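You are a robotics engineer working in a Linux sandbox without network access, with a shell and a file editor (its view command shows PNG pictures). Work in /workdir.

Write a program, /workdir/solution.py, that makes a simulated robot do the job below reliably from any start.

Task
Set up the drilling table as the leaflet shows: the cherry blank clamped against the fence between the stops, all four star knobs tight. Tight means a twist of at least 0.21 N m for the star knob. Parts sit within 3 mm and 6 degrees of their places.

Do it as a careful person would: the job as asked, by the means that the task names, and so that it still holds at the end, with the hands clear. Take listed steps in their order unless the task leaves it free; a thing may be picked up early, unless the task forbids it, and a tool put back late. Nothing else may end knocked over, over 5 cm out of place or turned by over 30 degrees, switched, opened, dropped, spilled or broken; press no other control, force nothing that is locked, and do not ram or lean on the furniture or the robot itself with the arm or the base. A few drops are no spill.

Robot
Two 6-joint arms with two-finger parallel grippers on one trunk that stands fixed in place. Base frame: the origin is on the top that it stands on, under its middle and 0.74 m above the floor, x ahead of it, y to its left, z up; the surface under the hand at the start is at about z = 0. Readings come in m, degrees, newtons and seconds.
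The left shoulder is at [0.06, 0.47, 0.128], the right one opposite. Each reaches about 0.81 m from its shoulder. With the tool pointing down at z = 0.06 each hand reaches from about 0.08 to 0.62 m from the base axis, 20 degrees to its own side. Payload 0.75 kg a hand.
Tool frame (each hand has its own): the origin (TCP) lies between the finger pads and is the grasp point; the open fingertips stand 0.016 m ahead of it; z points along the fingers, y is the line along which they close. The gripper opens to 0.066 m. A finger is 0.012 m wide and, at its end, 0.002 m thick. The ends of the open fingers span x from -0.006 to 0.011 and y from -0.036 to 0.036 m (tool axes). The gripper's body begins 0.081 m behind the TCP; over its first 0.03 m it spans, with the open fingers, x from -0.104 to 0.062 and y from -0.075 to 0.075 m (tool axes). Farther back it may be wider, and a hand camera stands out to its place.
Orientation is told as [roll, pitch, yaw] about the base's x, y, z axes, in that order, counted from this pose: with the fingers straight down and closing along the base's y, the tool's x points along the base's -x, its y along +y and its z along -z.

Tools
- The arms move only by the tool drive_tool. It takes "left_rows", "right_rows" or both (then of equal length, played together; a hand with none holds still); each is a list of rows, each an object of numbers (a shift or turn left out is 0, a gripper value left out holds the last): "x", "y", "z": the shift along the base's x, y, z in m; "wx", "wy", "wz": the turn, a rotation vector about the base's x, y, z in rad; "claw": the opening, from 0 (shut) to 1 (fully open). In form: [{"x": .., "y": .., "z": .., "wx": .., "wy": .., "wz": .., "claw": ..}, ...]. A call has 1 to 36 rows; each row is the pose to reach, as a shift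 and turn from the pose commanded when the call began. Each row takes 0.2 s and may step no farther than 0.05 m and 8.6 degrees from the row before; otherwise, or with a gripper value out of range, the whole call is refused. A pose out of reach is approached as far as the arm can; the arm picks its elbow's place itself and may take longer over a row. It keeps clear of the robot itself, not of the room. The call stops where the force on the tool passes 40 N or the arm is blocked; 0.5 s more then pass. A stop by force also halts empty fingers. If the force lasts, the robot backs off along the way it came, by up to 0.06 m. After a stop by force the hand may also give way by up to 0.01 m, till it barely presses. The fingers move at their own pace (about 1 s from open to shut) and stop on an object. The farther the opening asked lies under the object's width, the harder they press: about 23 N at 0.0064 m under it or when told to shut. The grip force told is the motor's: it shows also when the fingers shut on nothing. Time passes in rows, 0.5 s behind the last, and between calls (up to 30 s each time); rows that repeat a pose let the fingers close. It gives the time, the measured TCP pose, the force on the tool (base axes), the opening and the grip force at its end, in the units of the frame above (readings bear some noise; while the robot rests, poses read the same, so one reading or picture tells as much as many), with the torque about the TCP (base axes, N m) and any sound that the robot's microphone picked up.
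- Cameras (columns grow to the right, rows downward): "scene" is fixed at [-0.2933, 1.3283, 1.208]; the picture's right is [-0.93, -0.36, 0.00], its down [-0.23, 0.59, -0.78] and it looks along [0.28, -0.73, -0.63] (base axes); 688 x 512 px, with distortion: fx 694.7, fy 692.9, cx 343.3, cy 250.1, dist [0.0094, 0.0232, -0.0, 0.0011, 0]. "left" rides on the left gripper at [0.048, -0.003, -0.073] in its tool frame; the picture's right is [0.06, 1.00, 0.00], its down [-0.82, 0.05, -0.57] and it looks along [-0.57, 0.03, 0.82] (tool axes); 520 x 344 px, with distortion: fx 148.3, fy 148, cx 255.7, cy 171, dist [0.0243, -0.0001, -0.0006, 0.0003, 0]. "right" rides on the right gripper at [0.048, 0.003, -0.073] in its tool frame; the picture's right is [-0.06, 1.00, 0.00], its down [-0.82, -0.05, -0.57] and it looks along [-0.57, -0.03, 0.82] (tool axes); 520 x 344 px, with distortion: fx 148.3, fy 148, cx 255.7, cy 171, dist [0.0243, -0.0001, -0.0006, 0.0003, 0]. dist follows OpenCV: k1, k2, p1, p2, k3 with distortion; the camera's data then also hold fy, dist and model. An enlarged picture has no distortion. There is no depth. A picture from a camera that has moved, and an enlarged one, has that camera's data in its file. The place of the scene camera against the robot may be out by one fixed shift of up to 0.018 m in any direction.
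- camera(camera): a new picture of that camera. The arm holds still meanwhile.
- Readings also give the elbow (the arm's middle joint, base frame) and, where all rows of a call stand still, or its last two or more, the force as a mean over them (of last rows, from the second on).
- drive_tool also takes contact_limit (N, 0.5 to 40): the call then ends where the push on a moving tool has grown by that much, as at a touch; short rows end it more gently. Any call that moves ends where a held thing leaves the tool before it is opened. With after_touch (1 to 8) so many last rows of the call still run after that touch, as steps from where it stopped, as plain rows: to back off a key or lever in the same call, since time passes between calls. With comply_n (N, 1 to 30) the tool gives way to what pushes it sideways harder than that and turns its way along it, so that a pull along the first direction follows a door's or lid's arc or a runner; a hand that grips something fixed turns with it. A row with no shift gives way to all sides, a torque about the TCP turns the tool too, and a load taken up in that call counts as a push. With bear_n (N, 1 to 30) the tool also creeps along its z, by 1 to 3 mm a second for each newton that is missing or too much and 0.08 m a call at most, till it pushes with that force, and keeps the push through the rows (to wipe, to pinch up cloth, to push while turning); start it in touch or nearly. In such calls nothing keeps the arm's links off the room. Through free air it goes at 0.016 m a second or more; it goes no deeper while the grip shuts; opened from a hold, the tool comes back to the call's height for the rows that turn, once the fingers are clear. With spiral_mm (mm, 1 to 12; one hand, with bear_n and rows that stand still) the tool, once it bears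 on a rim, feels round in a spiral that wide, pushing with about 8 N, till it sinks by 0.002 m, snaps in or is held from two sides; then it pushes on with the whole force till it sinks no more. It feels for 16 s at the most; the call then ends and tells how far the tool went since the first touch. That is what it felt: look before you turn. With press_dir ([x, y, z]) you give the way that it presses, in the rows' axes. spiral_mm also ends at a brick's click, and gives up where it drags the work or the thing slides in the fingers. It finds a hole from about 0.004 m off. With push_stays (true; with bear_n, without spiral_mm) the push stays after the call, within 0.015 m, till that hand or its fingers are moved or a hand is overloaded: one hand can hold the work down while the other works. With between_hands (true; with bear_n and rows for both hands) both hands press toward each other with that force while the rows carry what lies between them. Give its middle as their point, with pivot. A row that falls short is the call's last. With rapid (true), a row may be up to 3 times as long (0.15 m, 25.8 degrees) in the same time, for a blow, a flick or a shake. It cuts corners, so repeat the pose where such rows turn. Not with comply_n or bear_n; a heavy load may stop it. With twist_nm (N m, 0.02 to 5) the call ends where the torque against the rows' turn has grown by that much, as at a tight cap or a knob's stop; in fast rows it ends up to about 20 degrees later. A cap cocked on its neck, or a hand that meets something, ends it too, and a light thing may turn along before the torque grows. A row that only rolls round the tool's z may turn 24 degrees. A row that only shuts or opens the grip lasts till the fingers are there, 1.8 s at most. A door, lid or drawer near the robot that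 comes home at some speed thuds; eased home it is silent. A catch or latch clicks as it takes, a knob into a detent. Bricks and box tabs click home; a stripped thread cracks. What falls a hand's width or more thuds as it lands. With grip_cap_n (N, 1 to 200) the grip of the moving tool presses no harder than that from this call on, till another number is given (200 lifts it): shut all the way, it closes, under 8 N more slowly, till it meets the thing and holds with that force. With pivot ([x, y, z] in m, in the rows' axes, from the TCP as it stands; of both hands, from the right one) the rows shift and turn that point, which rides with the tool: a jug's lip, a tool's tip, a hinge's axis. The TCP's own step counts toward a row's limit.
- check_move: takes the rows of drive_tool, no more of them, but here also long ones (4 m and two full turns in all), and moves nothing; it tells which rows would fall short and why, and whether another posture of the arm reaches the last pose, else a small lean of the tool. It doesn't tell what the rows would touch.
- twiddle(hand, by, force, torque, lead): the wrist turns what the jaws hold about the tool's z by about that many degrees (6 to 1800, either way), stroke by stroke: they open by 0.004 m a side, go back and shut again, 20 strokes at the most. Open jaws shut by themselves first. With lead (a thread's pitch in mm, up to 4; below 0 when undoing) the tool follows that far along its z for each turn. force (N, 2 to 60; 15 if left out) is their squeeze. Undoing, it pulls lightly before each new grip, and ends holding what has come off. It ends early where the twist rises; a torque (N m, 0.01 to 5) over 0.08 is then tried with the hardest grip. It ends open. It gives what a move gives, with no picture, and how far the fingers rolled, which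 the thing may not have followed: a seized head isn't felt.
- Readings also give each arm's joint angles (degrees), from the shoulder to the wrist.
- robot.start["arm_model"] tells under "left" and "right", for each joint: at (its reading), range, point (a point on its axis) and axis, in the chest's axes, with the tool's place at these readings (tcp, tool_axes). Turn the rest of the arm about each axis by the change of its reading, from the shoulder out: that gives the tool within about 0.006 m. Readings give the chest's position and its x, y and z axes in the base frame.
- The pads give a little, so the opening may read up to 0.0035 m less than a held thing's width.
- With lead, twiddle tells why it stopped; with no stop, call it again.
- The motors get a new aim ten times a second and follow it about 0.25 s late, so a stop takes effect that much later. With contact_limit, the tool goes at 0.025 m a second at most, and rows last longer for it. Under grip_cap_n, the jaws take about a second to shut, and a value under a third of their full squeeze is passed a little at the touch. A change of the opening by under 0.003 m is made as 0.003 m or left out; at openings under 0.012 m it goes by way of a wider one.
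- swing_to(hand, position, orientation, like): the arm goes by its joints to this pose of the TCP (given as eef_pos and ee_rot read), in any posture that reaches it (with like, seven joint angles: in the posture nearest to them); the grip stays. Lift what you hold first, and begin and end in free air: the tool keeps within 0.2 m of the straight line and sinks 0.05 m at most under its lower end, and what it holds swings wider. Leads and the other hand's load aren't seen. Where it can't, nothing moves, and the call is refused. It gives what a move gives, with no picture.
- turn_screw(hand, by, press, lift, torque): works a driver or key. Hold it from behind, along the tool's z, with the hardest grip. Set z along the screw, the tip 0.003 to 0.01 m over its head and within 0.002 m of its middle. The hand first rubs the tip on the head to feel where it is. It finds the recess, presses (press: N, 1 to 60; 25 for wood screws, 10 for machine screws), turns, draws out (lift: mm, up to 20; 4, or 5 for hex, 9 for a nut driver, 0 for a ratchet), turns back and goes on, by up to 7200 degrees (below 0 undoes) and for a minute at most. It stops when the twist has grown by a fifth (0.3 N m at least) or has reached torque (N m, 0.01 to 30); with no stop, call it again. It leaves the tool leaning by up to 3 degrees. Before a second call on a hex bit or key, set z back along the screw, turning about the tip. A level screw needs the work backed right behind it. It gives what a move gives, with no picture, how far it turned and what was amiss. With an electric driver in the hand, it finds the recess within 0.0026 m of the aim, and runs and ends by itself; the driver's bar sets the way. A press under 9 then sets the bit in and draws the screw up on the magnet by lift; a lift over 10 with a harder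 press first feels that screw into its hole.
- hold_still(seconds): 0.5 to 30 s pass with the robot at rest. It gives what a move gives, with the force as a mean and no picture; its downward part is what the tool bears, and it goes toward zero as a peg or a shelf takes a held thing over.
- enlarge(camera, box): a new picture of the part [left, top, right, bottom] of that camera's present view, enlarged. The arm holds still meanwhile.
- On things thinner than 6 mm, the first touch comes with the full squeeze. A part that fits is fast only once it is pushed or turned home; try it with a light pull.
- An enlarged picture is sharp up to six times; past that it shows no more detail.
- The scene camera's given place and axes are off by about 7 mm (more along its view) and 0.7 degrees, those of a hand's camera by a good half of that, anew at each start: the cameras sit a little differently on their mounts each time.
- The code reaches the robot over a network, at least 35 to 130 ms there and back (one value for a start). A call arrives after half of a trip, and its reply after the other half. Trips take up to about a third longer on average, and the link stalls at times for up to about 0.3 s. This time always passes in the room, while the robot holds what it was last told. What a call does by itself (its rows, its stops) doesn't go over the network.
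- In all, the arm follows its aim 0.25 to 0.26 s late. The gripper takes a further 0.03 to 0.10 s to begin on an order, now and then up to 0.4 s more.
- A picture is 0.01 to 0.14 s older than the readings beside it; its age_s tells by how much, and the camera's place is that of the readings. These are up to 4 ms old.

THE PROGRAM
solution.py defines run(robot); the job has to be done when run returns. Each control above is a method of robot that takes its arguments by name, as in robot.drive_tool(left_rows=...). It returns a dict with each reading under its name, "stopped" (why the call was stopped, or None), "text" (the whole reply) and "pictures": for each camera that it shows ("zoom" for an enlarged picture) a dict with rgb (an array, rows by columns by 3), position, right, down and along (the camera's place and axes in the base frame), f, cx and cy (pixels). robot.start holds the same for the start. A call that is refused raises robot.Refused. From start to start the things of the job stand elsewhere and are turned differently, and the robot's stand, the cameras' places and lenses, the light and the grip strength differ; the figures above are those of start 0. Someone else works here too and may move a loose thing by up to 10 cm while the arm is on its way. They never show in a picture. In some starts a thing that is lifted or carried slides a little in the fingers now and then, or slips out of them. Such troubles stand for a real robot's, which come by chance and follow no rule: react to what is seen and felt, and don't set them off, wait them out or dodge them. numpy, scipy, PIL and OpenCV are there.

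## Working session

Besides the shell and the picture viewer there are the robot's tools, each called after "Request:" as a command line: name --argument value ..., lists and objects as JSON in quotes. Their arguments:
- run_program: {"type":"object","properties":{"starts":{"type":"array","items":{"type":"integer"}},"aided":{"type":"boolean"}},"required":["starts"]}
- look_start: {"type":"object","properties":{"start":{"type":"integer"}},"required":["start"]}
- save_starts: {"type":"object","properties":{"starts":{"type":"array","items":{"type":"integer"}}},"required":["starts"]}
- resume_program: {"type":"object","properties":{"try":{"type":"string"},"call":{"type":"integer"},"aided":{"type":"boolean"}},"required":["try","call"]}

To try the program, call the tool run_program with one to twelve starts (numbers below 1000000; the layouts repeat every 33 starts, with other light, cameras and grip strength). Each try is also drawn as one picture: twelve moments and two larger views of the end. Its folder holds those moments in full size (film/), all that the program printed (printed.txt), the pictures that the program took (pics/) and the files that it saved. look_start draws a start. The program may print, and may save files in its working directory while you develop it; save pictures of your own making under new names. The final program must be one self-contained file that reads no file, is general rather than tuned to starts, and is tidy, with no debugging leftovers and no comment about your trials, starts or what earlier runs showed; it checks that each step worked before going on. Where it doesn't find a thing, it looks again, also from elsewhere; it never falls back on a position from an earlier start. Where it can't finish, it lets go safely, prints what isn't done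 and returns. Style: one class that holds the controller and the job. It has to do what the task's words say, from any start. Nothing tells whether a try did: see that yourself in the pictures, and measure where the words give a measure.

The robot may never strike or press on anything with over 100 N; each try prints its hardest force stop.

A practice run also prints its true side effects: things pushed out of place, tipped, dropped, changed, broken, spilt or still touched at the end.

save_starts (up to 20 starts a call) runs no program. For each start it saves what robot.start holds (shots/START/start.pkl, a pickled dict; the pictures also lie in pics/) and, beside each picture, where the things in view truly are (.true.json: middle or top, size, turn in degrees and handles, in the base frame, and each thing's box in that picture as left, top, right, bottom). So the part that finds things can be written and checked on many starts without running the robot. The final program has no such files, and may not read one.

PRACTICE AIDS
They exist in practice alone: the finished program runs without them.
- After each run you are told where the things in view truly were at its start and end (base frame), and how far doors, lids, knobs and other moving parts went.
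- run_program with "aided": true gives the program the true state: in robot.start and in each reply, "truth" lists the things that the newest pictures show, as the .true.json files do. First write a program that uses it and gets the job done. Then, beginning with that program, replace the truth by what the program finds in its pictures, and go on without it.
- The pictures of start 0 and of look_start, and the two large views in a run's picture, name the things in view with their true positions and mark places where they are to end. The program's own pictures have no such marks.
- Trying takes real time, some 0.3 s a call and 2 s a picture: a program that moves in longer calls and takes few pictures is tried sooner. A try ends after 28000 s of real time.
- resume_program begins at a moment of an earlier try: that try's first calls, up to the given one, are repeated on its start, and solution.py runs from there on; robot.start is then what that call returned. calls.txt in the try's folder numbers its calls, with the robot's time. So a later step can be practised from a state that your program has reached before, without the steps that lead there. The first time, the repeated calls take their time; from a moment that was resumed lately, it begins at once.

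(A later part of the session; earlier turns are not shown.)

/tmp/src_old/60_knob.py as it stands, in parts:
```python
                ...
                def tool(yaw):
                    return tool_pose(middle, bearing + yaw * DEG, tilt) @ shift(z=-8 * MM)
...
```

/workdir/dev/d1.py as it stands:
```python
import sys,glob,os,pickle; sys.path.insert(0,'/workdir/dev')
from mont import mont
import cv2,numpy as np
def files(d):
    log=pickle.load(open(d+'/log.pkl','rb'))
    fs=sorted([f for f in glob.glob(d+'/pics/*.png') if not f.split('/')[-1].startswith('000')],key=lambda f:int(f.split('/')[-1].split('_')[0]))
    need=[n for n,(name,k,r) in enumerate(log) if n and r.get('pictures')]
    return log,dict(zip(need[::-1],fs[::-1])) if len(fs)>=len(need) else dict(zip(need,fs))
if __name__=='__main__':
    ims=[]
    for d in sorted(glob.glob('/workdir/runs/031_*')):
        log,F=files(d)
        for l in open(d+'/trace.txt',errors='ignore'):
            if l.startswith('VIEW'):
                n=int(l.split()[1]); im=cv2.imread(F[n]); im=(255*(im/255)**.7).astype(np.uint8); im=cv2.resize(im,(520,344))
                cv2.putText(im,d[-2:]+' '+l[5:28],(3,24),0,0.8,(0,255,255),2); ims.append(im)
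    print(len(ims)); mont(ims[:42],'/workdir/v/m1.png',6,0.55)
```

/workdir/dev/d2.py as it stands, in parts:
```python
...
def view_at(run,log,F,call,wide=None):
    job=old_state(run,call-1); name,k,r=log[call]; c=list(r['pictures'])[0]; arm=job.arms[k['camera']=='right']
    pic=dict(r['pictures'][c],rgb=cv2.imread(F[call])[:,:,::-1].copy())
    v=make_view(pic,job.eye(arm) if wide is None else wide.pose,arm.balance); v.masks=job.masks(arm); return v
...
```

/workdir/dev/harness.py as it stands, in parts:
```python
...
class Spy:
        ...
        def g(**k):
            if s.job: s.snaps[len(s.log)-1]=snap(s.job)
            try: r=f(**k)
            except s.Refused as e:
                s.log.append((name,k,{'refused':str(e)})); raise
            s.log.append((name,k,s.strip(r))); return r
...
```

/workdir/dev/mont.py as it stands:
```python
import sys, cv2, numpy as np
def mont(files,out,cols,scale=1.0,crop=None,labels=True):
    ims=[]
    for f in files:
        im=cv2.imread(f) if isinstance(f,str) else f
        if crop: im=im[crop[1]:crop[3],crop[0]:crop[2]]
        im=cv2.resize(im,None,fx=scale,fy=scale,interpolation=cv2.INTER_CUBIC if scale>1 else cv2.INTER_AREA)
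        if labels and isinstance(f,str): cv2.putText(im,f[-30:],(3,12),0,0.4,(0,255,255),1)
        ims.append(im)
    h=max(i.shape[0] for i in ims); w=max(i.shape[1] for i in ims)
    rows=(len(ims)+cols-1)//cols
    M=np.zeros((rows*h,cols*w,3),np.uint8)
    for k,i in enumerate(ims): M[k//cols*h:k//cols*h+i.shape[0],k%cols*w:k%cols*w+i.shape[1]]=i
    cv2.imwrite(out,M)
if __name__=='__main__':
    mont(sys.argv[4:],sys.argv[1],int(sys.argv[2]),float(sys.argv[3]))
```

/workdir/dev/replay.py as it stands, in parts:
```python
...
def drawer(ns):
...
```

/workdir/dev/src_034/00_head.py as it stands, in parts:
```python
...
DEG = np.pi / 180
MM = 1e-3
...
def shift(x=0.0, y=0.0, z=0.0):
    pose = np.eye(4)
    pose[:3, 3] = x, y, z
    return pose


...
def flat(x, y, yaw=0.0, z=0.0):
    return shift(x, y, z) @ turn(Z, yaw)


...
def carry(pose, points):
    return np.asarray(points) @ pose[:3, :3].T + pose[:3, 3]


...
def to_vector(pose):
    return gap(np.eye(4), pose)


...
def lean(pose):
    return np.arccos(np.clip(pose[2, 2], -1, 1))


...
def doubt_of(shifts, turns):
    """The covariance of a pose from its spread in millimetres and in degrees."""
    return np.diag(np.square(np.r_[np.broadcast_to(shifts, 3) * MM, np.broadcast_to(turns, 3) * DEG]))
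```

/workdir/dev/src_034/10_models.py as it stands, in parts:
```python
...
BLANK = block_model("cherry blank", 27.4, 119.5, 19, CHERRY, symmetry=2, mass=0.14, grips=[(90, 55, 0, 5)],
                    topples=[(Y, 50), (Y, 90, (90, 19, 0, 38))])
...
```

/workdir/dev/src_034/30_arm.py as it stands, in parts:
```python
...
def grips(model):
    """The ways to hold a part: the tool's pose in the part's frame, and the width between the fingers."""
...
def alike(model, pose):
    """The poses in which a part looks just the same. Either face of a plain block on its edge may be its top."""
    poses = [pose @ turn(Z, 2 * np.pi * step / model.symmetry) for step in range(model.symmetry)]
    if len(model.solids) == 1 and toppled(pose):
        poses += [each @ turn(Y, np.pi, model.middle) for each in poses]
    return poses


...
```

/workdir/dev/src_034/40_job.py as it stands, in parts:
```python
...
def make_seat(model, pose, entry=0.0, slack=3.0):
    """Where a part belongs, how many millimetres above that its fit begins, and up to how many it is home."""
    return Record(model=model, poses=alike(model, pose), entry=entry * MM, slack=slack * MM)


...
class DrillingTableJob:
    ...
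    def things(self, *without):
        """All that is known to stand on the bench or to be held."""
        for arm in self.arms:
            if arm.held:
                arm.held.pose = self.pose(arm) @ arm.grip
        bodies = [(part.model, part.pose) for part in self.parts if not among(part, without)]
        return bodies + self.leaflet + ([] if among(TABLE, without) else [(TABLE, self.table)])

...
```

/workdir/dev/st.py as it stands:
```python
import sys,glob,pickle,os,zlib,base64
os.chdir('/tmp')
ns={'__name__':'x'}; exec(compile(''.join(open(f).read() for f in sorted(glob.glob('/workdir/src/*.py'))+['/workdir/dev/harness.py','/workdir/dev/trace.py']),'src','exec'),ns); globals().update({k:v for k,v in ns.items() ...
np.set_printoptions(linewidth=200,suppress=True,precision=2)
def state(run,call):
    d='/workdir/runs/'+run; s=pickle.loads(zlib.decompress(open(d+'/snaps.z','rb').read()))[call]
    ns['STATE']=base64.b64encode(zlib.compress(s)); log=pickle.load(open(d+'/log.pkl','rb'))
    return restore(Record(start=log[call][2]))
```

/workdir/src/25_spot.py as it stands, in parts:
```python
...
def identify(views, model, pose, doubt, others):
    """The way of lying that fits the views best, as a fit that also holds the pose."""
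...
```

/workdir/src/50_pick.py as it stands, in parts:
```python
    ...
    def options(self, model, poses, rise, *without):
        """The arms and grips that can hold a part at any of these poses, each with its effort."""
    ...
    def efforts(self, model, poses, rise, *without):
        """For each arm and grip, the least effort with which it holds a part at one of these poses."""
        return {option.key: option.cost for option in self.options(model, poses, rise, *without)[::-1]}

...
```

```bash
cd /workdir; cat src/25_spot.py; cat src/30_arm.py
```

```text
# ---------------------------------------------------------------- finding things on the bench

CELL = 2.5 * MM
GROUND = np.stack(np.mgrid[-0.22:0.8:CELL, -0.76:0.76:CELL, 0:1], -1)[:, :, 0]     # the bench, cell by cell


def covers(model, pose, places):
    """Which of these places lie under or over a level, oblong thing."""
    return np.all(np.abs(carry(inverse(pose), places)[..., :2]) < model.corners.max(0)[:2], -1)


def ground_with(bodies):
    """The places of the bench, raised to the tops of those bodies on which a part can lie."""
    tops = [covers(model, pose, GROUND) * (pose[2, 3] + model.top * MM) for model, pose in bodies
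            if among(model, (TABLE, FENCE, BLANK)) and not toppled(pose)]
    return GROUND + np.max(tops, 0)[..., None] * Z


def hide(view, bodies):
    """Notes how far the view reaches before it meets these bodies."""
    pixels = np.stack(np.meshgrid(*(np.arange(2.0, side, 4) for side in view.size)), -1)
    reach = cast(bodies, view.pose[:3, 3], rays(view, pixels).reshape(-1, 3)).distance.reshape(pixels.shape[:2])
    view.reach = np.minimum(view.reach, reach.clip(0, 9)).astype(np.float32)


def seen_from_above(view, places):
    """The colours of these places in the view, and how well it shows each of them (0 to 1)."""
    pixels, depth = project(view, places)
    offsets = view.pose[:3, 3] - places
    distance = np.linalg.norm(offsets, axis=2)
    free = sample(cv2.erode(view.reach, None), pixels / 4 - 0.5) > distance - 4 * MM
    steep = offsets[..., 2] / distance
    return sample(view.rgb, pixels), ((depth > 0) & inside(view, pixels) & free & (steep > 0.55)) * steep ** 12


def likeness(colour, colours):
    """How much each cell has this colour's hue, from 0 to 1. Brass may also glare white."""
    tints = (tint(colours) @ (1, 1j)) / (tint(colour[:3]) @ (1, 1j))
    leeway = np.interp(colours.max(2), (200, 245), (7 * DEG, 30 * DEG))
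    like = np.exp(-0.5 * (np.angle(tints) / leeway) ** 2) * np.clip(np.abs(tints) * 3 - 0.7, 0, 1)
    return np.maximum(like, np.interp(colours.mean(2), (185, 220), (0, colour is BRASS)))


def knob_likeness(colours, upright):
    """A knob is nearly as grey as the bench: it is known by its dark hole, by its brass hub or by its shade."""
    light = np.log(np.maximum(colours.mean(2), 0) + 5)
    if upright > 0.9:
        return np.clip((cv2.erode(light, cv2.circle(np.zeros((9, 9), np.uint8), (4, 4), 4, 1)) - light) / 0.6, 0, 1)
    shade = np.clip((cv2.morphologyEx(light, cv2.MORPH_CLOSE, np.ones((21, 21), np.uint8)) - light) / 0.5 - 0.4, 0, 1)
    return np.maximum(likeness(BRASS, colours), shade * (upright > -0.9))


def footprint(model, pose):
    """The cells that show the model's colour from above, and those of a band around them."""
    reach = int(model.radius / CELL) + 8
    free = np.ones((2 * reach + 1, 2 * reach + 1), np.uint8)
    for piece in model.solids:
        if piece.colour is model.colour:
            cells = np.round(carry(pose, piece.corners)[:, 1::-1] / CELL + reach).astype(np.int32)
            cv2.fillConvexPoly(free, cv2.convexHull(cells), 0)
    outside = cv2.distanceTransform(free, cv2.DIST_L2, 3) * CELL
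    top = outside == 0
    if model is KNOB and abs(pose[2, 2]) > 0.9:
        top = np.hypot(*np.indices(free.shape) - reach) * CELL < (4 if pose[2, 2] > 0 else 10) * MM
    return [(mask / mask.sum()).astype(np.float32) for mask in (top, np.abs(outside - 8.5 * MM) < 5 * MM)]


def stands_free(model, pose, others):
    core = [model.middle + way * 8 * MM for way in (X, -X, Y, -Y)] + [model.solids[0].middle]
    return clearance(carry(pose, core), others) > 0


def rests(model, pose, others):
    """Whether a thing at this pose has the bench or another thing to lie on."""
    points = carry(pose, model.points)
    return min(points[:, 2].min(), clearance(points, others)) < 12 * MM


def spot(views, model, lying, ground, others, keep):
    """Where patches of the model's colour and outline lie on free ground, as (score, pose) pairs."""
    upright = lying.pose[2, 2]
    like, weight = np.zeros((2, *ground.shape[:2]), np.float32)
    for view in views:
        middle = ((view.pose[:2, 3] - ground[0, 0, :2]) / CELL).astype(int)
        window = tuple(slice(max(cell - 150, 0), cell + 150) for cell in middle)
        colours, shown = seen_from_above(view, ground[window] + lying.top * MM * Z)
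        if shown.any():
            agreement = knob_likeness(colours, upright) if model is KNOB else likeness(model.colour, colours)
            like[window] += shown * agreement
            weight[window] += shown
    layers = like / np.maximum(weight, 1e-9), (weight > 0).astype(np.float32)
    period = 2 * np.pi / (max(model.symmetry, 2) if abs(upright) > 0.9 else 1)
    yaws = [0.0] if model is KNOB else np.arange(0, period, min(15 * DEG, 12 * MM / model.radius))
    poses, scores = [turn(Z, yaw) @ lying.pose for yaw in yaws], []
    for pose in poses:
        on_top, top_shown, on_band, band_shown = (cv2.filter2D(layer, -1, cells, borderType=cv2.BORDER_CONSTANT)
                                                  for cells in footprint(model, pose) for layer in layers)
        contrast = on_top / np.maximum(top_shown, 0.4) - on_band / np.maximum(band_shown, 0.4)
        scores.append(contrast * top_shown.clip(0) ** 0.5)
    scores, best = np.max(scores, 0), np.argmax(scores, 0)
    found = []
    while len(found) < keep and scores.max() > (0.12 if model is KNOB and upright > 0.9 else 0.3):
        cell = np.unravel_index(scores.argmax(), scores.shape)
        pose = shift(*ground[cell]) @ poses[best[cell]]
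        free = stands_free(model, pose, others)
        if free:
            found.append((float(scores[cell]), pose))
        radius = max(25 * MM, 0.8 * model.radius) if free else 10 * MM
        scores[np.linalg.norm(ground - ground[cell], axis=2) < radius] = 0
    return found


def standing_on(floor, model, pose):
    """The pose, raised or lowered till the thing's lowest corner is at this height."""
    return raised(pose, floor - carry(pose, model.corners)[:, 2].min())


def toppled(pose):
    return lean(pose) > 28 * DEG


def ways_to_lie(model, pose):
    """The poses that share this one's outline but differ in their edges."""
    middle = carry(pose, model.middle)
    if model is RISER and not toppled(pose):     # it may rest on its tongue alone, or on an edge as well
        upright = [flat(*middle[:2], heading(pose) + yaw, pose[2, 3]) for yaw in (0, np.pi / 2)]
        return [pose] + [each @ turn(X, tilt * DEG, model.middle) for each in upright for tilt in (0, -20, 20)]
    step = 45 if model is KNOB else 90 if model is RISER else 180
    span = 180 if model.symmetry > 1 and abs(pose[2, 2]) > 0.9 else 360
    return [turn(Z, yaw * DEG, middle) @ pose for yaw in range(0, span, step)]


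def identify(views, model, pose, doubt, others):
    """The way of lying that fits the views best, as a fit that also holds the pose."""
    fits = []
    for each in ways_to_lie(model, pose):
        fits.append(match(views, [(model, each)], shift(*carry(each, model.middle)), doubt, others))
        fits[-1].pose = fits[-1].move @ each
    return max(fits, key=lambda fit: fit.share)


def likeliest(view, model, fits, others):
    """Of the fits of a thing, the one that agrees best with the view in its edges and its colour."""
    hue = BRASS if model is KNOB else model.colour
    corners = np.clip(project(view, np.vstack([carry(fit.pose, model.corners) for fit in fits]))[0], 0, view.size - 1)
    pixels = np.stack(np.meshgrid(*np.linspace(corners.min(0), corners.max(0), 80).T), -1)
    seen, ways = likeness(hue, sample(view.rgb, pixels)), rays(view, pixels).reshape(-1, 3)
    drawn = [cast([(model, fit.pose)] + others + view.masks, view.pose[:3, 3], ways) for fit in fits]
    area = max(np.median([np.sum(each.owner == 0) for each in drawn]), 1)
    misses = [np.abs(likeness(hue, each.colour.reshape(80, 80, 3)) - seen)[inside(view, pixels)].sum() / area
              for each in drawn]
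    return max(zip(fits, misses), key=lambda pair: pair[0].share - pair[1] / 2)[0]


def best_views(views, model, pose):
    """The views in the order of how much they show of a thing, and from how near."""
    corners = carry(pose, model.corners[::len(model.corners) // 40 + 1])[None]
    corners[..., 2] = corners[..., 2].max()
    return sorted(views, key=lambda view: -np.mean(seen_from_above(view, corners)[1] ** 0.1))


# ---------------------------------------------------------------- the arms

MOVING = [0, 1, 3, 4, 5, 6]     # the third of the seven listed joints is fixed
HAND_LENGTH, LONGEST = 0.2, 0.599
FULL_OPENING = 0.066
KNOB_OPENING = 0.05
PITCH, THREAD = 1.25 * MM, 7 * MM     # the studs' pitch, and how far a knob travels on its thread
TIGHT = 0.3                           # N m, with a margin over the 0.21 that is asked for
SAFE_HEIGHT = 0.112             # above the highest thing on the table
AWKWARD = 15                    # an effort from which on it pays to look for an easier way
POSTS = np.array([[0.0, 0.0], [0.06, 0.47], [0.06, -0.47]])     # the robot's mast and the pedestals of its arms
PAD = np.array([2.7, 0.0, 16.0]) * MM     # the middle of the fingertips, in the tool's frame


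def read_pose(readings, hand):
    pose = shift(*readings[hand + "_eef_pos"])
    pose[:3, :3] = Rotation.from_euler("xyz", readings[hand + "_ee_rot"], degrees=True).as_matrix()
    return pose @ DOWN


def camera_pose(picture):
    pose = shift(*picture["position"])
    pose[:3, :3] = Rotation.from_matrix(np.c_[picture["right"], picture["down"], picture["along"]]).as_matrix()
    return pose


def make_arm(start, hand):
    """An arm's geometry and state.

    errors holds the offsets of its joints, of its camera and of its base, which calibration finds;
    command holds the joint angles that it was last told, as far as its moves have shown them.
    """
    model, chest = start["arm_model"][hand], np.array(start["chest position"])
    tool = shift(*(model["tcp"] + chest))
    tool[:3, :3] = Rotation.from_matrix(np.transpose(model["tool_axes"])).as_matrix()
    points, zero = np.array(model["point"])[MOVING] + chest, np.radians(model["at"])[MOVING]
    doubt = block_diag(doubt_of(1.5 * DEG / MM, (4, 3, 2)), doubt_of(0.5, 0.3), doubt_of((25, 25, 4), (0.5, 0.5, 4)))
    return Record(name=hand, side=np.sign(points[1, 1]), shoulder=points[1], points=points, zero=zero, tool=tool,
                  axes=unit(np.array(model["axis"])[MOVING]), limits=np.radians(model["range"])[MOVING],
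                  mount=inverse(read_pose(start, hand)) @ camera_pose(start["pictures"][hand]),
                  errors=np.zeros(18), doubt=doubt, trim=np.zeros(6), balance=np.ones(3),
                  joints=zero, command=zero, moves=0, opening=FULL_OPENING, held=None, grip=None)


def forward(arm, joints):
    """The tool's pose as it reads at these joint angles, and its rates of shift and turn with each."""
    pose, axes, points = np.eye(4), [], []
    for axis, point, angle in zip(arm.axes, arm.points, joints - arm.zero):
        axes.append(pose[:3, :3] @ axis)
        points.append(carry(pose, point))
        pose = pose @ turn(axis, angle, point)
    pose = pose @ arm.tool
    return pose, np.hstack([np.cross(axes, pose[:3, 3] - points), axes]).T


def backward(arm, pose, joints=None):
    """The joint angles at which the tool reads this pose, or None."""
    wrist = carry(pose, -HAND_LENGTH * Z) - arm.shoulder
    if joints is None:
        joints, now = arm.zero.copy(), arm.points[4] - arm.shoulder
        joints[0] += arm.axes[0, 2] * wrap(np.arctan2(wrist[1], wrist[0]) - np.arctan2(now[1], now[0]))
        joints[5] += np.sign(arm.axes[5, 2]) * heading(pose @ inverse(forward(arm, joints)[0]))
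        joints[5] = wrap(joints[5])
    for _ in range(20):
        reached, rates = forward(arm, joints)
        miss = gap(reached, pose)
        if norm(miss) < 3e-5:
            return joints
        step = np.linalg.solve(rates.T @ rates + 1e-7 * np.eye(6), rates.T @ miss)
        joints = joints + step / max(1.0, np.abs(step).max() / 0.5)
        joints[2] = max(joints[2], 13 * DEG)
    return None


def true_pose(arm, joints):
    """Where the tool truly is at these joint angles, as far as calibration knows."""
    return moved(from_vector(arm.errors[12:]) @ forward(arm, joints + arm.errors[:6])[0], arm.trim)


def joints_for(arm, pose, near=None):
    """The joint angles that truly put the tool at this pose, or None."""
    pose = inverse(from_vector(arm.errors[12:])) @ moved(pose, -arm.trim)
    if norm(carry(pose, -HAND_LENGTH * Z) - arm.shoulder) > LONGEST + 5 * MM:
        return None
    joints = backward(arm, pose, None if near is None else near + arm.errors[:6])
    return None if joints is None else joints - arm.errors[:6]


def error_rates(arm):
    """How the tool's pose, as its camera sees it, changes with the arm's errors (in the tool's axes)."""
    pose, rates = forward(arm, arm.joints + arm.errors[:6])
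    lever = np.block([[np.eye(3), np.cross(np.eye(3), pose[:3, 3]).T], [np.zeros((3, 3)), np.eye(3)]])
    axes = block_diag(pose[:3, :3].T, pose[:3, :3].T)
    return np.hstack([axes @ rates, np.eye(6), axes @ lever])


def play(arm, joints):
    """The middle and the half width of the slack within which friction holds each joint behind its command."""
    axis, outward = arm.axes[1], np.cross(arm.axes[1], Z)
    upper = turn(axis, joints[1] - arm.zero[1], arm.shoulder)
    elbow = carry(upper, arm.points[2])
    wrist = carry(upper @ turn(axis, joints[2] - arm.zero[2], arm.points[2]), arm.points[4])
    hand = forward(arm, np.r_[arm.zero[0], joints[1:]])[0][:3, 2] * HAND_LENGTH
    upper_arm, forearm, hand = np.array([elbow - arm.shoulder, wrist - elbow, hand]) @ outward
    mass = arm.held.model.mass if arm.held else 0
    load = mass * np.array([0, upper_arm + forearm + hand, forearm + hand, 0, hand, 0])
    sag = np.array([0, 3.2 * upper_arm + 2.7 * forearm + 0.6 * hand, 1.45 * forearm + 0.6 * hand, 0, 1.3 * hand, 0])
    half = np.array([0.14, 0.35 + 1.67 * abs(upper_arm + forearm), 0.39, 0.10, 0.14, 0.16])
    return -(sag + 2.4 * load) * DEG, (half + np.abs(load) * (0, 1.7, 0.7, 0, 0.5, 0)) * DEG


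def lead(arm, path):
    """The commands that take the joints through a list of angles, each ahead by what its friction holds back.

    They end in the middle of the slack, where the arm rests without creeping.
    """
    commands, anchor, ways = [], arm.joints, np.zeros(6)
    for joints in path:
        middle, half = play(arm, joints)
        moving = np.abs(joints - anchor) > 0.04 * DEG
        ways, anchor = np.where(moving, np.sign(joints - anchor), ways), np.where(moving, joints, anchor)
        if not commands:
            commands.append(arm.joints + middle + 0.8 * ways * half)
        commands.append(joints + middle + ways * half)
    return commands + commands[-1:] * 4 + [path[-1] + middle]


def short_steps(arm, start, aim):
    """Joint angles that lead to the aim in steps that are each short enough for one row."""
    step = gap(forward(arm, start)[0], forward(arm, aim)[0])
    count = int(max(norm(step[:3]) / 0.035, norm(step[3:]) / (8 * DEG))) + 1
    stages = np.linspace(start, aim, count + 1)
    return [aim] if count == 1 else [joints for pair in zip(stages, stages[1:]) for joints in short_steps(arm, *pair)]


def rows_for(arm, commands, opening):
    """These joint angles as the rows of a move."""
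    start = forward(arm, arm.command)[0]
    claw = {} if opening is None else {"claw": float(np.clip(opening / FULL_OPENING, 0, 1))}
    steps = [gap(start, forward(arm, command)[0]).tolist() for command in commands]
    return {arm.name + "_rows": [dict(zip(("x", "y", "z", "wx", "wy", "wz"), step), **claw) for step in steps]}


def path_through(arm, poses, joints):
    """The joint angles for poses that lie close together, beginning near these; None if one is out of reach."""
    path = []
    for pose in poses:
        joints = joints_for(arm, pose, joints)
        if joints is None:
            return None
        path.append(joints)
    return path


def stretch(arm, pose):
    """How far the wrist lies from the shoulder at this pose of the tool."""
    return norm(carry(inverse(from_vector(arm.errors[12:])) @ pose, -HAND_LENGTH * Z) - arm.shoulder)


def hand_points(opening, grip=None, model=None):
    """Points all over the gripper, and over what it holds, in the tool's frame."""
    points = [(x, y, z) for x in np.linspace(-104, 62, 7) for y in np.linspace(-75, 75, 6) for z in (-81, -130)]
    for up in (0, 5, 11, 18, 26, 36, 46, 58, 75):
        for x in np.linspace(-2.2 - 0.355 * up, 7.7 + 0.2 * up, 3 + up // 15):
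            for y in (0.1 * up, 2.1 + 0.44 * up):
                points += [(x, side * (opening / MM / 2 + y), 16.1 - up) for side in (-1, 1)]
    points = np.array(points) * MM
    return np.vstack([points, carry(grip, model.points[::12])]) if model else points


def aloft(arm, pose, points, retreat=0.0):
    """The pose, raised till these points clear all low things, and drawn back into the arm's reach."""
    pose = raised(pose, max(SAFE_HEIGHT - carry(pose, points)[:, 2].min(), 0))
    outward = (carry(pose, -HAND_LENGTH * Z) - arm.shoulder) * (1, 1, 0)
    pose = shift(*-unit(outward) * np.clip(norm(outward) - 0.3, 0, retreat)) @ pose
    while stretch(arm, pose) > LONGEST - 6 * MM:
        pose = shift(*-unit(outward) * 2 * MM) @ pose
    return pose


def grips(model):
    """The ways to hold a part: the tool's pose in the part's frame, and the width between the fingers."""
    for lying in model.lyings:
        for yaw, width, x, tip, *extra in lying.grips:
            depth = (lying.top - tip) / 2 * MM
            opening = KNOB_OPENING if model is KNOB else min((width + 14) * MM, FULL_OPENING)
            for tilt in np.arange(-48, 49, 6) * DEG:
                tool = tool_pose((x * MM, 0, tip * MM + depth), yaw * DEG, tilt) @ shift(*(depth * Z - PAD))
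                yield Record(tool=inverse(lying.pose) @ tool, width=width * MM, opening=opening, cost=sum(extra))


def headroom(part, tool):
    """How far the tool has to draw back from this pose to be well clear of the part."""
    return carry(part.pose, part.model.points)[:, 2].max() - carry(tool, PAD)[2] + 22 * MM


def alike(model, pose):
    """The poses in which a part looks just the same. Either face of a plain block on its edge may be its top."""
    poses = [pose @ turn(Z, 2 * np.pi * step / model.symmetry) for step in range(model.symmetry)]
    if len(model.solids) == 1 and toppled(pose):
        poses += [each @ turn(Y, np.pi, model.middle) for each in poses]
    return poses


def withdrawn(pose, distance):
    """The tool moved up by this much along the faces that it grips; beside the robot's posts, along its fingers."""
    if np.linalg.norm(POSTS - pose[:2, 3], axis=1).min() < 0.16:
        return pose @ shift(z=distance / min(pose[2, 2], -0.5))
    return shift(*unit(Z - pose[2, 1] * pose[:3, 1]) * distance) @ pose


def effort(arm, pose, rise, points, others):
    """How awkward it is to have the tool at this pose, and so much above it; infinite where it cannot be."""
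    slant = np.pi - lean(pose)
    far = max(stretch(arm, pose), stretch(arm, withdrawn(pose, rise))) if slant < 58.5 * DEG else np.inf
    if far > LONGEST - 6 * MM:
        return np.inf
    links = np.linspace(arm.shoulder, carry(pose, -HAND_LENGTH * Z), 20)
    points, beside_mast = carry(pose, points), np.linalg.norm(links[:, :2], axis=1).min()
    room = min(clearance(points, others), points[:, 2].min() + 2 * MM, (beside_mast - 0.07) / 6)
    joints = joints_for(arm, pose) if room > -3 * MM else None
    if joints is None:
        return np.inf
    spare = np.min([joints - arm.limits[:, 0], arm.limits[:, 1] - joints])
    if spare < 4 * DEG:
        return np.inf
    strains = np.array([(far - 0.54) / 0.018, (6 * MM - room) / (2.5 * MM), (22 * DEG - joints[4]) / (5 * DEG)])
    posture = slant / (10 * DEG) + abs(joints[5]) / (120 * DEG) + max(1 - spare / (20 * DEG), 0)
    return posture + np.sum(strains.clip(0) ** 2)
```

```bash
cd /workdir; cat > dev/h1.py <<'E'
exec(open('/workdir/dev/st.py').read())
job=state('041_start163',591)
b=[p for p in job.parts if p.model is BLANK][0]
print(b.pose)
for name,pose in (('seen',b.pose),('true',flat(0.317,0.401,107*DEG))):
    o=job.options(BLANK,alike(BLANK,pose),45*MM,b)
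    print(name,len(o),[(x.key,round(x.cost,1)) for x in o[:8]])
seat=make_seat(BLANK, job.table@shift(22*MM,0,30*MM))
print([(k,round(v,1)) for k,v in sorted(job.efforts(BLANK,seat.poses,6*MM,b).items(),key=lambda kv:kv[1])])
print(list(enumerate([(g.tool[:3,3]*1000,g.width) for g in grips(BLANK)]))[:3], len(list(grips(BLANK))))
E
python3 dev/h1.py; cat src/10_models.py | sed -n 1,400p
```

```text
[[-0.27 -0.96 -0.06  0.32]
 [ 0.95 -0.27  0.16  0.39]
 [-0.17 -0.01  0.98 -0.  ]
 [ 0.    0.    0.    1.  ]]
seen 0 []
true 32 [(('left', 8), np.float64(0.3)), (('left', 7), np.float64(0.8)), (('left', 9), np.float64(0.9)), (('left', 8), np.float64(1.2)), (('left', 6), np.float64(1.4)), (('left', 10), np.float64(1.6)), (('left', 7), np.float64(1.8)), (('left', 9), np.float64(1.9))]
[]
[(0, (array([ 0.  ,  8.49, 16.02]), 0.055)), (1, (array([ 0.  ,  8.03, 16.88]), 0.055)), (2, (array([ 0.  ,  7.47, 17.69]), 0.055))] 34


# ---------------------------------------------------------------- models, drawn in millimetres

EDGE_STEP = 1.0 * MM
# Red, green, blue, and how far the brightness may be off (as a logarithm).
BENCH, BLACK, HOLE, MASK = (112, 112, 112, 0.45), (28, 28, 28, 0.4), (14, 10, 8, 0.3), (20, 20, 20, 9.0)
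BEIGE, POCKET, BLUE = (200, 192, 165, 0.1), (110, 105, 90, 1.0), (35, 90, 175, 0.7)
MAPLE, CHERRY, WALNUT = (235, 195, 140, 0.1), (190, 126, 86, 0.15), (122, 85, 68, 0.15)
FIBRE, RED, GREY = (145, 106, 72, 0.15), (190, 55, 42, 0.15), (70, 70, 72, 0.6)
STEEL, BRASS, PAPER = (140, 140, 140, 0.8), (95, 75, 30, 0.7), (225, 218, 212, 0.3)

TOP, TRACK, REAR, FRONT, PIN = 30, 70, 70, -45, 135.5     # table top, tracks, studs, fence pins
REAR_TIP, FRONT_TIP = 88.2, 78.4                          # tips of the studs


def solid(corners, colour):
    corners = np.asarray(corners, float) * MM
    middle = (corners.min(0) + corners.max(0)) / 2
    return Record(planes=np.unique(ConvexHull(corners).equations.round(9), axis=0), corners=corners,
                  middle=middle, radius=np.linalg.norm(corners - middle, axis=1).max(), colour=colour)


def both(half, middle=0.0):
    return middle - half, middle + half


def box(xs, ys, zs, colour):
    return solid([(x, y, z) for x in xs for y in ys for z in zs], colour)


def circle(x, y, z, radius, count=24):
    angles = np.arange(count) * 2 * np.pi / count
    return np.c_[x + radius * np.cos(angles), y + radius * np.sin(angles), np.full(count, z)]


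def rod(x, y, radius, zs, colour):
    return solid(np.vstack([circle(x, y, z, radius, 12) for z in zs]), colour)


def loop(corners):
    corners = np.asarray(corners, float)
    return list(zip(corners, np.roll(corners, -1, 0)))


def mirrored(half):
    return list(half) + [(-a, b) for a, b in half[::-1]]


def extruded(profile, axis, ends):
    """The edges of a profile that is drawn out along an axis."""
    first, last = (np.insert(np.asarray(profile, float), axis, end, 1) for end in ends)
    return loop(first) + loop(last) + list(zip(first, last))


def make_model(solids, lines=(), rods=(), holes=(), mass=0.0, top=0.0, grips=(), topples=(), **traits):
    """Convex solids, points along their edges, and the ways in which the thing can lie.

    Rods and holes stand upright. topples lists, from the best to the worst, the other ways to lie: the axis and
    the angle that the thing is tipped by, and the grips that it then offers. A grip is the fingers' heading, the
    width between them, their tips' x from the thing's middle and their height, and any extra effort.
    """
    lines, solids = list(lines), list(solids)
    for x, y, radius, low, high in rods:
        solids.append(solid(np.vstack([circle(x, y, low, radius, 12), circle(x, y, high - 1.2, radius, 12),
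                                       circle(x, y, high, radius - 0.9, 12)]), STEEL))
    for x, y, radius, low, high in holes:
        solids.append(rod(x, y, radius, (low - 0.02, high + 0.02), HOLE))
        lines += loop(circle(x, y, low, radius)) + loop(circle(x, y, high, radius))
    points, tangents = [np.empty((0, 3))], [np.empty((0, 3))]
    for start, end in np.array(lines, float) * MM:
        count = max(1, round(norm(end - start) / EDGE_STEP))
        points.append(start + ((np.arange(count) + 0.5) / count)[:, None] * (end - start))
        tangents.append(np.tile(unit(end - start), (count, 1)))
    corners = np.vstack([piece.corners for piece in solids])
    middle = (corners.min(0) + corners.max(0)) / 2
    lyings = [Record(pose=shift(*-middle[:2]), top=top, grips=grips)]
    for axis, angle, *offered in topples:
        pose = turn(axis, angle * DEG) @ shift(*-middle)
        heights = carry(pose, corners)[:, 2]
        lyings.append(Record(pose=raised(pose, -heights.min()), top=np.ptp(heights) / MM, grips=offered))
    return Record(solids=solids, points=np.vstack(points), tangents=np.vstack(tangents), rods=np.array(rods) * MM,
                  corners=corners, middle=middle, radius=np.linalg.norm(corners - middle, axis=1).max(),
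                  mass=mass, top=top, lyings=lyings, **traits)


def table_model():
    xs, pocket, recess, inner, floor = both(110), both(28.7, 20), both(14.2, 20), TRACK - 10.5, TOP - 18
    half = [(28.7, 28.7), (14.2, 28.7), (14.2, 46.1)]
    cross = [(20 + x, y) for x, y in mirrored(half) + [(-x, -y) for x, y in mirrored(half)]]
    solids = [box(xs, both(170), (0, floor), POCKET), box((xs[0], pocket[0]), both(inner), (0, TOP), BEIGE),
              box((pocket[1], xs[1]), both(inner), (0, TOP), BEIGE)]
    lines = loop([(x, y, TOP) for x, y in mirrored([(109.8, -170), (109.8, 170)])])
    lines += loop([(x, y, TOP) for x, y in cross]) + loop([(x, y, floor) for x, y in cross])
    rods = []
    for side in (-1, 1):
        y, notch = side * TRACK, (side * 28.7, side * 46.1)
        solids += [box(xs, (side * (TRACK + 10.5), side * 170), (0, TOP), BEIGE),
                   box(pocket, (notch[1], side * inner), (0, TOP), BEIGE),
                   box((pocket[0], recess[0]), notch, (0, TOP), BEIGE),
                   box((recess[1], pocket[1]), notch, (0, TOP), BEIGE),
                   box(xs, both(10.5, y), (0, TOP - 5.7), BEIGE), box(xs, both(10.5, y), (TOP - 5.7, TOP - 5.5), BLUE)]
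        for edge in (-1, 1):
            solids.append(box(xs, (y + edge * 5, y + edge * 10.5), (TOP - 5.5, TOP), BLUE))
            lines.append([(x, y + edge * 10.5, TOP) for x in xs])
        for x, tip in ((REAR, REAR_TIP), (FRONT, FRONT_TIP)):
            rods.append((x, y, 3.9, TOP - 5.5, tip))
            lines += loop(circle(x, y, tip, 3.0, 16))
    return make_model(solids, lines, rods, name="drilling table", symmetry=1, colour=BLUE, top=TOP)


def block_model(name, half_x, half_y, height, colour, **traits):
    return make_model([box(both(half_x), both(half_y), (0, height), colour)],
                      extruded(mirrored([(half_x, -half_y), (half_x, half_y)]), 2, (0, height)),
                      name=name, colour=colour, top=height, **traits)


def fence_model():
    xs = both(20)
    solids = [box(xs, both(165), (10, 45), MAPLE)]
    solids += [box(xs, (side * 15, side * 165), (0, 10), MAPLE) for side in (-1, 1)]
    return make_model(solids, extruded(mirrored([(15, 10), (15, 0), (165, 0), (165, 45)]), 0, xs),
                      rods=[(0, y, 3.9, 45, 57) for y in both(PIN)], holes=[(0, y, 4.8, 0, 45) for y in both(TRACK)],
                      name="maple fence", symmetry=2, colour=MAPLE, top=45, mass=0.4, grips=[(90, 40, 0, 22)],
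                      topples=[(Y, 35), (Y, 90, (90, 35, -1, 24))])


def stop_model():
    ys = both(15)
    solids = [box(both(38), ys, (45, 58), RED)] + [box((side * 20.8, side * 38), ys, (0, 45), RED) for side in (-1, 1)]
    return make_model(solids, extruded(mirrored([(20.8, 45), (20.8, 0), (38, 0), (38, 58)]), 1, ys),
                      holes=[(0, 0, 4.8, 45, 58)], name="stop block", symmetry=2, colour=RED, top=58,
                      grips=[(0, 30, 0, 48)],
                      topples=[(Y, 90), (X, 90, (0, 58, 29, 9), (0, 58, -29, 9)), (X, 180, (0, 30, 29, 34))])


def riser_model():
    xs = both(20)
    solids = [box(xs, both(19), (5, 24), WALNUT), box(xs, both(4.55), (0, 5), WALNUT)]
    solids += [box(xs, (side * 11.4, side * 19), (24, 30), WALNUT) for side in (-1, 1)]
    profile = mirrored([(4.55, 0), (4.55, 5), (19, 5), (19, 30), (11.4, 30), (11.4, 24)])
    return make_model(solids, extruded(profile, 0, xs), holes=[(0, 0, 4.65, 0, 24)], name="walnut riser", symmetry=2,
                      colour=WALNUT, top=30, grips=[(0, 38, 0, 11), (90, 40, 0, 11)],
                      topples=[(Y, 90), (X, 90), (X, 180, (0, 38, 0, 6), (90, 40, 0, 6))])


def clamp_model():
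    body, nose = [(-20, 0), (50.3, 0), (50.3, 16), (-20, 16)], [(50.3, 0), (74, 0), (74, 6.3), (50.3, 15.8)]
    solids = [solid([(x, y, z) for x, z in profile for y in both(half)], BLUE)
              for profile, half in ((body, 11), (nose, 10.3))]
    return make_model(solids, extruded(body, 1, both(11)) + extruded(nose, 1, both(10.3)), holes=[(0, 0, 5.0, 0, 16)],
                      name="hold-down arm", symmetry=1, colour=BLUE, top=16, grips=[(0, 22, 6, 4), (180, 22, 6, 4)],
                      topples=[(Y, -90), (X, 90, (0, 16, 0, 6), (180, 16, 0, 6)),
                               (X, -90, (0, 16, 0, 6), (180, 16, 0, 6)), (X, 180, (0, 22, 0, 3), (180, 22, 0, 3))])


def knob_model():
    star = circle(0, 0, 0, 1, 36)[:, :2] * np.tile([19, 17.8, 15.35, 14.35, 15.35, 17.8], 6)[:, None]
    lobes = [solid([(x, y, z) for x, y in [(0, 0), *np.roll(star, 3 - 6 * lobe, 0)[:7]] for z in (9.2, 21.2)], GREY)
             for lobe in range(6)]
    lines = loop([(x, y, 21.2) for x, y in star]) + loop([(x, y, 9.2) for x, y in star]) + loop(circle(0, 0, 0, 10.3))
    return make_model(lobes + [rod(0, 0, 10.3, (0, 9.2), BRASS)], lines,
                      holes=[(0, 0, 3.5, 0, 9), (0, 0, 4.8, 9, 21.2)],
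                      name="star knob", symmetry=6, colour=GREY, top=21.2, grips=[(30, 32, 0, 6), (0, 38, 0, 6, 3)],
                      topples=[(Y, 54), (Y, 90), (Y, 180, (0, 38, 0, 2))])


def leaflet_model():
    profile = [(0, 0), (193, 0), (147, 265)]
    return make_model([solid([(x, y, z) for x, z in profile for y in both(210)], PAPER)],
                      loop([(0, -210, 0), (0, 210, 0), (147, 210, 265), (147, -210, 265)]), name="leaflet")


def stand_model():
    """The robot's mast and the pedestals of its arms."""
    solids = [rod(0, 0, 52, (0, 35), MASK), rod(0, 0, 34, (35, 100), MASK), rod(0, 0, 22, (100, 500), MASK)]
    for y in both(470):
        solids += [rod(60, y, 105, (0, 8), BENCH), rod(60, y, 62, (0, 140), MASK)]
    return make_model(solids)


def finger_model(opening, margin=0.0):
    """Both fingers in the tool's frame; with a margin, as a mask that also covers their roots."""
    solids, lines = [], []
    for side in (-1, 1):
        def place(x, y, z):
            return np.array([x, side * (opening / MM / 2 + y), z])
        near, near_out, far = place(7.7, 0, 16.1), place(7.7, 2.1, 16.1), place(-2.2, 0, 16.1)
        back, shoulder = place(-26.3, 6.6, -52), place(18.1, 24.9, -36)
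        corners = [near, near_out, far, place(-2.2, 2.1, 16.1), back, place(-26.3, 24.9, -52),
                   shoulder, place(18.1, 5, -36)]
        if margin:
            root = [place(x, y, z) for x, z in ((18, -31), (28, -42), (28, -60), (-27, -52), (0, -80), (-27, -80))
                    for y in (4, 36)]
            solids += [solid([corner + way * margin for corner in piece for way in (X, -X, Y, -Y, Z)], MASK)
                       for piece in (corners, root)]
        else:
            solids.append(solid(corners, BLACK))
            lines += [(near, far), (far, far + 0.7 * (back - far)), (near_out, near_out + 0.6 * (shoulder - near_out))]
    return make_model(solids, lines)


TABLE, FENCE, STOP, RISER = table_model(), fence_model(), stop_model(), riser_model()
CLAMP, KNOB = clamp_model(), knob_model()
INSERT = block_model("backer insert", 27.9, 27.9, 17.8, FIBRE, symmetry=4, grips=[(0, 56, 0, 5)], topples=[(X, 90)])
BLANK = block_model("cherry blank", 27.4, 119.5, 19, CHERRY, symmetry=2, mass=0.14, grips=[(90, 55, 0, 5)],
                    topples=[(Y, 50), (Y, 90, (90, 19, 0, 38))])
RACK, LEAFLET = block_model("rack", 70, 28, 11.5, FIBRE, symmetry=2), leaflet_model()
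ROBOT = [(stand_model(), np.eye(4))]
KIT = ((FENCE, 1), (BLANK, 1), (RACK, 1), (STOP, 2), (CLAMP, 2), (INSERT, 1), (RISER, 2), (KNOB, 4))
```

```bash
cd /workdir; cat dev/d2.py; cat dev/g9.py; cat dev/trace.py | head -150; sed -n 505,560p runs/041_start163/calls.txt | cut -c1-120
```

```text
# offline test of the recognition of toppled parts on the drop runs
import sys; sys.path.insert(0,'/workdir/dev')
from st import *
from d1 import files
from mont import mont
from replay import drawer
import time
NAMES={'maple fence':FENCE,'cherry rail blank':BLANK,'stop block':STOP,'hold-down arm':CLAMP,'backer insert':INSERT,'walnut riser':RISER,'star knob':KNOB}
def old_state(run,call):
    job=state(run,call); job.upset=set(); return job
def view_at(run,log,F,call,wide=None):
    job=old_state(run,call-1); name,k,r=log[call]; c=list(r['pictures'])[0]; arm=job.arms[k['camera']=='right']
    pic=dict(r['pictures'][c],rgb=cv2.imread(F[call])[:,:,::-1].copy())
    v=make_view(pic,job.eye(arm) if wide is None else wide.pose,arm.balance); v.masks=job.masks(arm); return v
def truth(log,n0):
    things={}
    for _,_,r in log[n0:]:
        tr=r.get('truth') or []
        for t in (tr if isinstance(tr,list) else [x for v in tr.values() for x in v]):
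            if t['name'] in NAMES and not any(norm(np.subtract(t['centre'],c))<.004 for _,c in things): things[t['name'],tuple(t['centre'])]=t
    return list(things.values())
def load(run):
    d='/workdir/runs/'+run; log,F=files(d); L=open(d+'/trace.txt',errors='ignore').read().split('\n')
    n0,n1=[int(l.split()[1]) for l in L if l.startswith(('SURVEY','CLOSE'))]
    return log,F,n0,n1,[int(l.split()[1]) for l in L if l.startswith('VIEW')]
if __name__=='__main__':
  for run in sys.argv[1:]:
    log,F,n0,n1,closes=load(run)
    views=[view_at(run,log,F,n) for n in range(n0+1,n1+1) if log[n][0]=='camera']
    job=old_state(run,n1); job.parts=[p for p in job.parts if p.fitted]; T_=truth(log,n0+2)
    for v in views: hide(v,v.masks+job.things())
    for model,number in KIT:
        if model is RACK: continue
        t=time.time(); S=job.sightings(views,model,model.lyings,number+4,[]); kept=[]
        for p in S:
            if all(norm((carry(p,model.middle)-carry(q,model.middle))[:2])>.02 for q in kept): kept.append(p)
        s=''
        for tt in T_:
            if NAMES[tt['name']] is model:
                ds=[norm((carry(p,model.middle)-tt['centre'])[:2]) for p in kept]; i=int(np.argmin(np.maximum(ds,.028))) if ds else -1
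                s+=' [%d/%d '%(tt['tilt'],tt['centre'][2]*1000)+('#%d d%.0f tilt %.0f]'%(i,ds[i]/MM,lean(kept[i])/DEG) if ds and ds[i]<.03 else 'MISSED %s]'%tt['centre'])
        print(run[9:],model.name,len(kept),'%.0fs'%(time.time()-t),s,flush=True)
# in-hand fits of a held part at given calls
import sys; sys.path.insert(0,'/workdir/dev')
from d2 import *
ims=[]; draw=drawer(ns)
for spec in sys.argv[1:]:
    run,call=spec.split(':'); call=int(call)
    log,F=files('/workdir/runs/'+run)
    wide=view_at(run,log,F,call); close=view_at(run,log,F,call+1,wide)
    job=state(run,call); arm=job.arms[log[call][1]['camera']=='right']; part=arm.held
    views=[wide,close]
    for v in views: v.pose=job.eye(arm); v.masks=job.masks(arm)
    tool=job.pose(arm); frame=tool@shift(*PAD-6*MM*Z); B=[(part.model,tool@arm.grip)]; O=job.things(part)
    doubt=doubt_of((3, 1, 3), (1.5, 6, 2))
    def show(n,f): print(spec,n,'%.2f'%f.share,f.count,v6(to_vector(inverse(frame)@f.move@frame)))
    f0=refine(views[:1],B,frame,doubt,O); show('wide from prior',f0); show('  both',refine(views,B,frame,doubt,O,f0.move))
    for s in search(wide,B,frame,doubt,O):
        f=refine(views[:1],B,frame,doubt,O,s,(5,3)); show('wide from search',f); show('  both',refine(views,B,frame,doubt,O,f.move))
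    f1=refine(views,B,frame,doubt,O); show('both from prior',f1)
    f=match(views,B,frame,doubt,O,.65); show('match',f)
    for v in views:
        v.rgb=np.clip(255*(v.rgb/255)**0.5,0,255)
    ims+= [draw(wide,[(part.model,f.move@B[0][1])],O),draw(close,[(part.model,f.move@B[0][1])],O),draw(close,[(part.model,f1.move@B[0][1])],O)]
mont(ims,'/workdir/v/m1.png',3,1.0)
OUT=open('trace.txt','w')
def T(*a): print(*a,file=OUT,flush=True)
def v6(g): return ' '.join('%.1f'%x for x in np.asarray(g)/np.r_[[MM]*3,[DEG]*3])
def instrument(job,spy):
    spy.job=job
    g=globals(); m0=g['match']; depth=[0]
    def match(views,bodies,frame,doubt,others=(),*a,**k):
        f=m0(views,bodies,frame,doubt,others,*a,**k)
        if not getattr(job,'quiet',0): T(' '*depth[0]+'m',len(spy.log)-1,getattr(bodies[0][0],'name','fingers'),'%.2f'%f.share,f.count,v6(to_vector(inverse(frame)@f.move@frame)))
        return f
    g['match']=match; i0=g['identify']; last=[None]
    def identify(*a,**k): last[0]=i0(*a,**k); return last[0]
    g['identify']=identify
    def wrap_(name,quiet=False,post=None):
        if not hasattr(job,name): return
        f=getattr(job,name)
        def w(*a,**k):
            n=len(spy.log); job.quiet=getattr(job,'quiet',0)+quiet; depth[0]+=1
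            try: r=f(*a,**k)
            finally: job.quiet-=quiet; depth[0]-=1
            if not job.quiet: T(' '*depth[0]+name,'%d-%d'%(n,len(spy.log)-1),post(r,*a,**k) if post else r if isinstance(r,(bool,np.bool_,type(None))) else '..')
            return r
        setattr(job,name,w)
    s0=job.send
    def send(arm,*a,**k):
        r=s0(arm,*a,**k); R=job.readings
        if R['stopped'] or R.get('heard') or not r: T(' '*depth[0]+'EVENT',len(spy.log)-1,arm.name,R['stopped'],R.get('heard'),[k for k in R if 'reach' in k],'held',arm.held and arm.held.model.name,v6(to_vector(job.pose(arm)))[:20])
        return r
    job.send=send
    def tb(p): return v6(to_vector(inverse(job.table)@p))
    def mv(r,arm,goal,*a,**k):
        R=job.readings; goal=goal[-1] if isinstance(goal,list) else goal
        return '%s %s z%.1f err %s F %s'%(r,arm.name[0],goal[2,3]/MM,v6(gap(goal,job.pose(arm))),np.round(R[arm.name+'_force']).astype(int).tolist())
    def pl(r,seat,*a):
        if r is None: return 'none'
        t=r.take.tool
        return '%s cost %.1f %s at %s slant %.0f via %s'%(seat.model.name,r.cost,r.take.arm.name,(t[:3,3]/MM).round().tolist(),np.degrees(np.arccos(-t[2,2]*0.999999)),None if r.via is None else ((r.via[:3,3]/MM).round().tolist(),round(lean(r.via)/DEG)))
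    for n in ('find_fingers','find_table','calibrate','park'): wrap_(n,True)
    wrap_('survey',True,lambda r,*a,**k:[p.model.name.split()[-1]+('@%.0f'%(lean(p.pose)/DEG) if lean(p.pose)>8*DEG else '') for p in job.parts if not p.fitted])
    wrap_('examine',True,lambda r,arm,p,*a,**k:'%s %s %.2f %s'%(r,p.model.name,last[0].share,tb(p.pose)))
    wrap_('recognise',True,lambda r,arm,p:'%s %s lean %.0f at %s'%(r,p.model.name,lean(p.pose)/DEG,(carry(p.pose,p.model.middle)/MM).round()))
    wrap_('follow',post=mv); wrap_('travel',post=mv); wrap_('plan',post=pl)
    wrap_('claw',post=lambda r,arm,o:'%.1f -> %.1f %s N'%(o/MM,arm.opening/MM,job.readings[arm.name+'_finger_force']))
    wrap_('check_grip',post=lambda r,arm,*a,**k:'%s %s'%(r,tb(job.held_pose(arm))))
    wrap_('lower',post=lambda r,arm,goal,level:'%s level %.1f miss %s'%(r,level/MM,v6(gap(goal,job.held_pose(arm)))))
    wrap_('twist',post=lambda r,arm,axis,angle,stride,tq:'%s %.0f by %.1f tq %.2f now %.1f M %s op %.1f'%(r,angle/DEG,stride/DEG,tq,heading(job.pose(arm)@DOWN)/DEG,job.readings[arm.name+'_moment'],arm.opening/MM))
    wrap_('choose_stroke',post=lambda r,*a:r and '%s cost %.1f swing %.0f slant %.0f'%(r.arm.name,r.cost,r.swing/DEG,np.degrees(np.arccos(-r.tool[2,2]*0.999999))))
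    wrap_('install',post=lambda r,seat:'INSTALLED %s %s'%(r.model.name,tb(r.pose)))
    for n in ('pick','approach','sink','feel','let_go','put_back','deliver','screw','push','slide_home','look_over','lies_home','find_again'): wrap_(n)
    wrap_('allows',post=lambda r,arm,path,o:'%s %s'%(r,v6(to_vector(true_pose(arm,path[-1])))))
505 1218.9 s enlarge
506 1219.6 s check_move
507 1224.0 s drive_tool
508 1224.0 s camera
509 1224.1 s enlarge
510 1229.2 s drive_tool
511 1229.2 s camera
512 1233.9 s drive_tool
513 1233.9 s camera
514 1238.4 s drive_tool
515 1238.4 s camera
516 1243.8 s drive_tool
517 1243.8 s camera
518 1248.5 s drive_tool
519 1248.5 s camera
520 1253.0 s drive_tool
521 1253.0 s camera
522 1256.6 s drive_tool
523 1256.7 s camera
524 1261.5 s drive_tool
525 1261.6 s camera
526 1266.0 s drive_tool
527 1266.1 s camera
528 1272.5 s drive_tool
529 1276.1 s drive_tool
530 1276.2 s camera
531 1280.8 s drive_tool
532 1280.9 s camera
533 1285.3 s drive_tool
534 1285.4 s camera
535 1290.8 s drive_tool
536 1290.9 s camera
537 1295.5 s drive_tool
538 1295.6 s camera
539 1300.0 s drive_tool
540 1300.1 s camera
541 1303.7 s drive_tool
542 1303.8 s camera
543 1308.6 s drive_tool
544 1308.7 s camera
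545 1313.1 s drive_tool
546 1313.2 s camera
547 1348.7 s drive_tool
548 1352.5 s drive_tool
549 1352.6 s camera
550 1352.7 s enlarge
551 1360.7 s drive_tool
552 1360.7 s camera
553 1365.3 s drive_tool
554 1365.4 s camera
555 1369.8 s drive_tool
556 1369.9 s camera
557 1375.2 s drive_tool
558 1375.3 s camera
559 1380.0 s drive_tool
560 1380.0 s camera
```

```bash
cd /workdir; cat > dev/h2.py <<'E'
import sys; sys.path.insert(0,'/workdir/dev')
from d2 import *
draw=drawer(ns)
run,call='041_start163',549
log,F=files('/workdir/runs/'+run)
wide=view_at(run,log,F,call); close=view_at(run,log,F,call+1,wide)
job=state(run,call+2); part=[p for p in job.parts if p.model is BLANK][0]
views=[wide,close]; O=job.things(part); model=BLANK
print(to_vector(wide.pose)[:3])
fits=[]
for spread in (2,9):
  for name,pose in (('true',flat(0.317,0.401,107*DEG)),('flat',flat(0.3217,0.3888,105.8*DEG)),('seen',part.pose)):
    f=identify(views,model,pose,doubt_of((4,4,spread),(spread,spread,6)),O); fits.append(f)
    print(name,spread,'%.2f'%f.share,f.count,(f.pose[:3,3]/MM).round(1),'lean %.1f'%(lean(f.pose)/DEG),'low %.1f'%(carry(f.pose,model.corners)[:,2].min()/MM))
mont([draw(wide,[(model,part.pose)],O),draw(close,[(model,part.pose)],O),draw(wide,[(model,fits[0].pose)],O),draw(close,[(model,fits[0].pose)],O)],'/workdir/v/m1.png',2,1.3)
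E
python3 dev/h2.py
```

```text
[0.2316 0.4212 0.1547]
true 2 0.81 403 [321.7 389.7  -3.7] lean 8.0 low -10.2
flat 2 0.81 401 [321.8 389.5  -3.7] lean 8.6 low -10.0
seen 2 0.84 400 [321.9 389.1  -4.4] lean 9.8 low -10.7
true 9 0.84 400 [321.9 389.1  -4.3] lean 9.7 low -10.6
flat 9 0.84 400 [321.9 389.1  -4.4] lean 9.8 low -10.6
seen 9 0.84 400 [321.9 389.1  -4.4] lean 9.8 low -10.7
```

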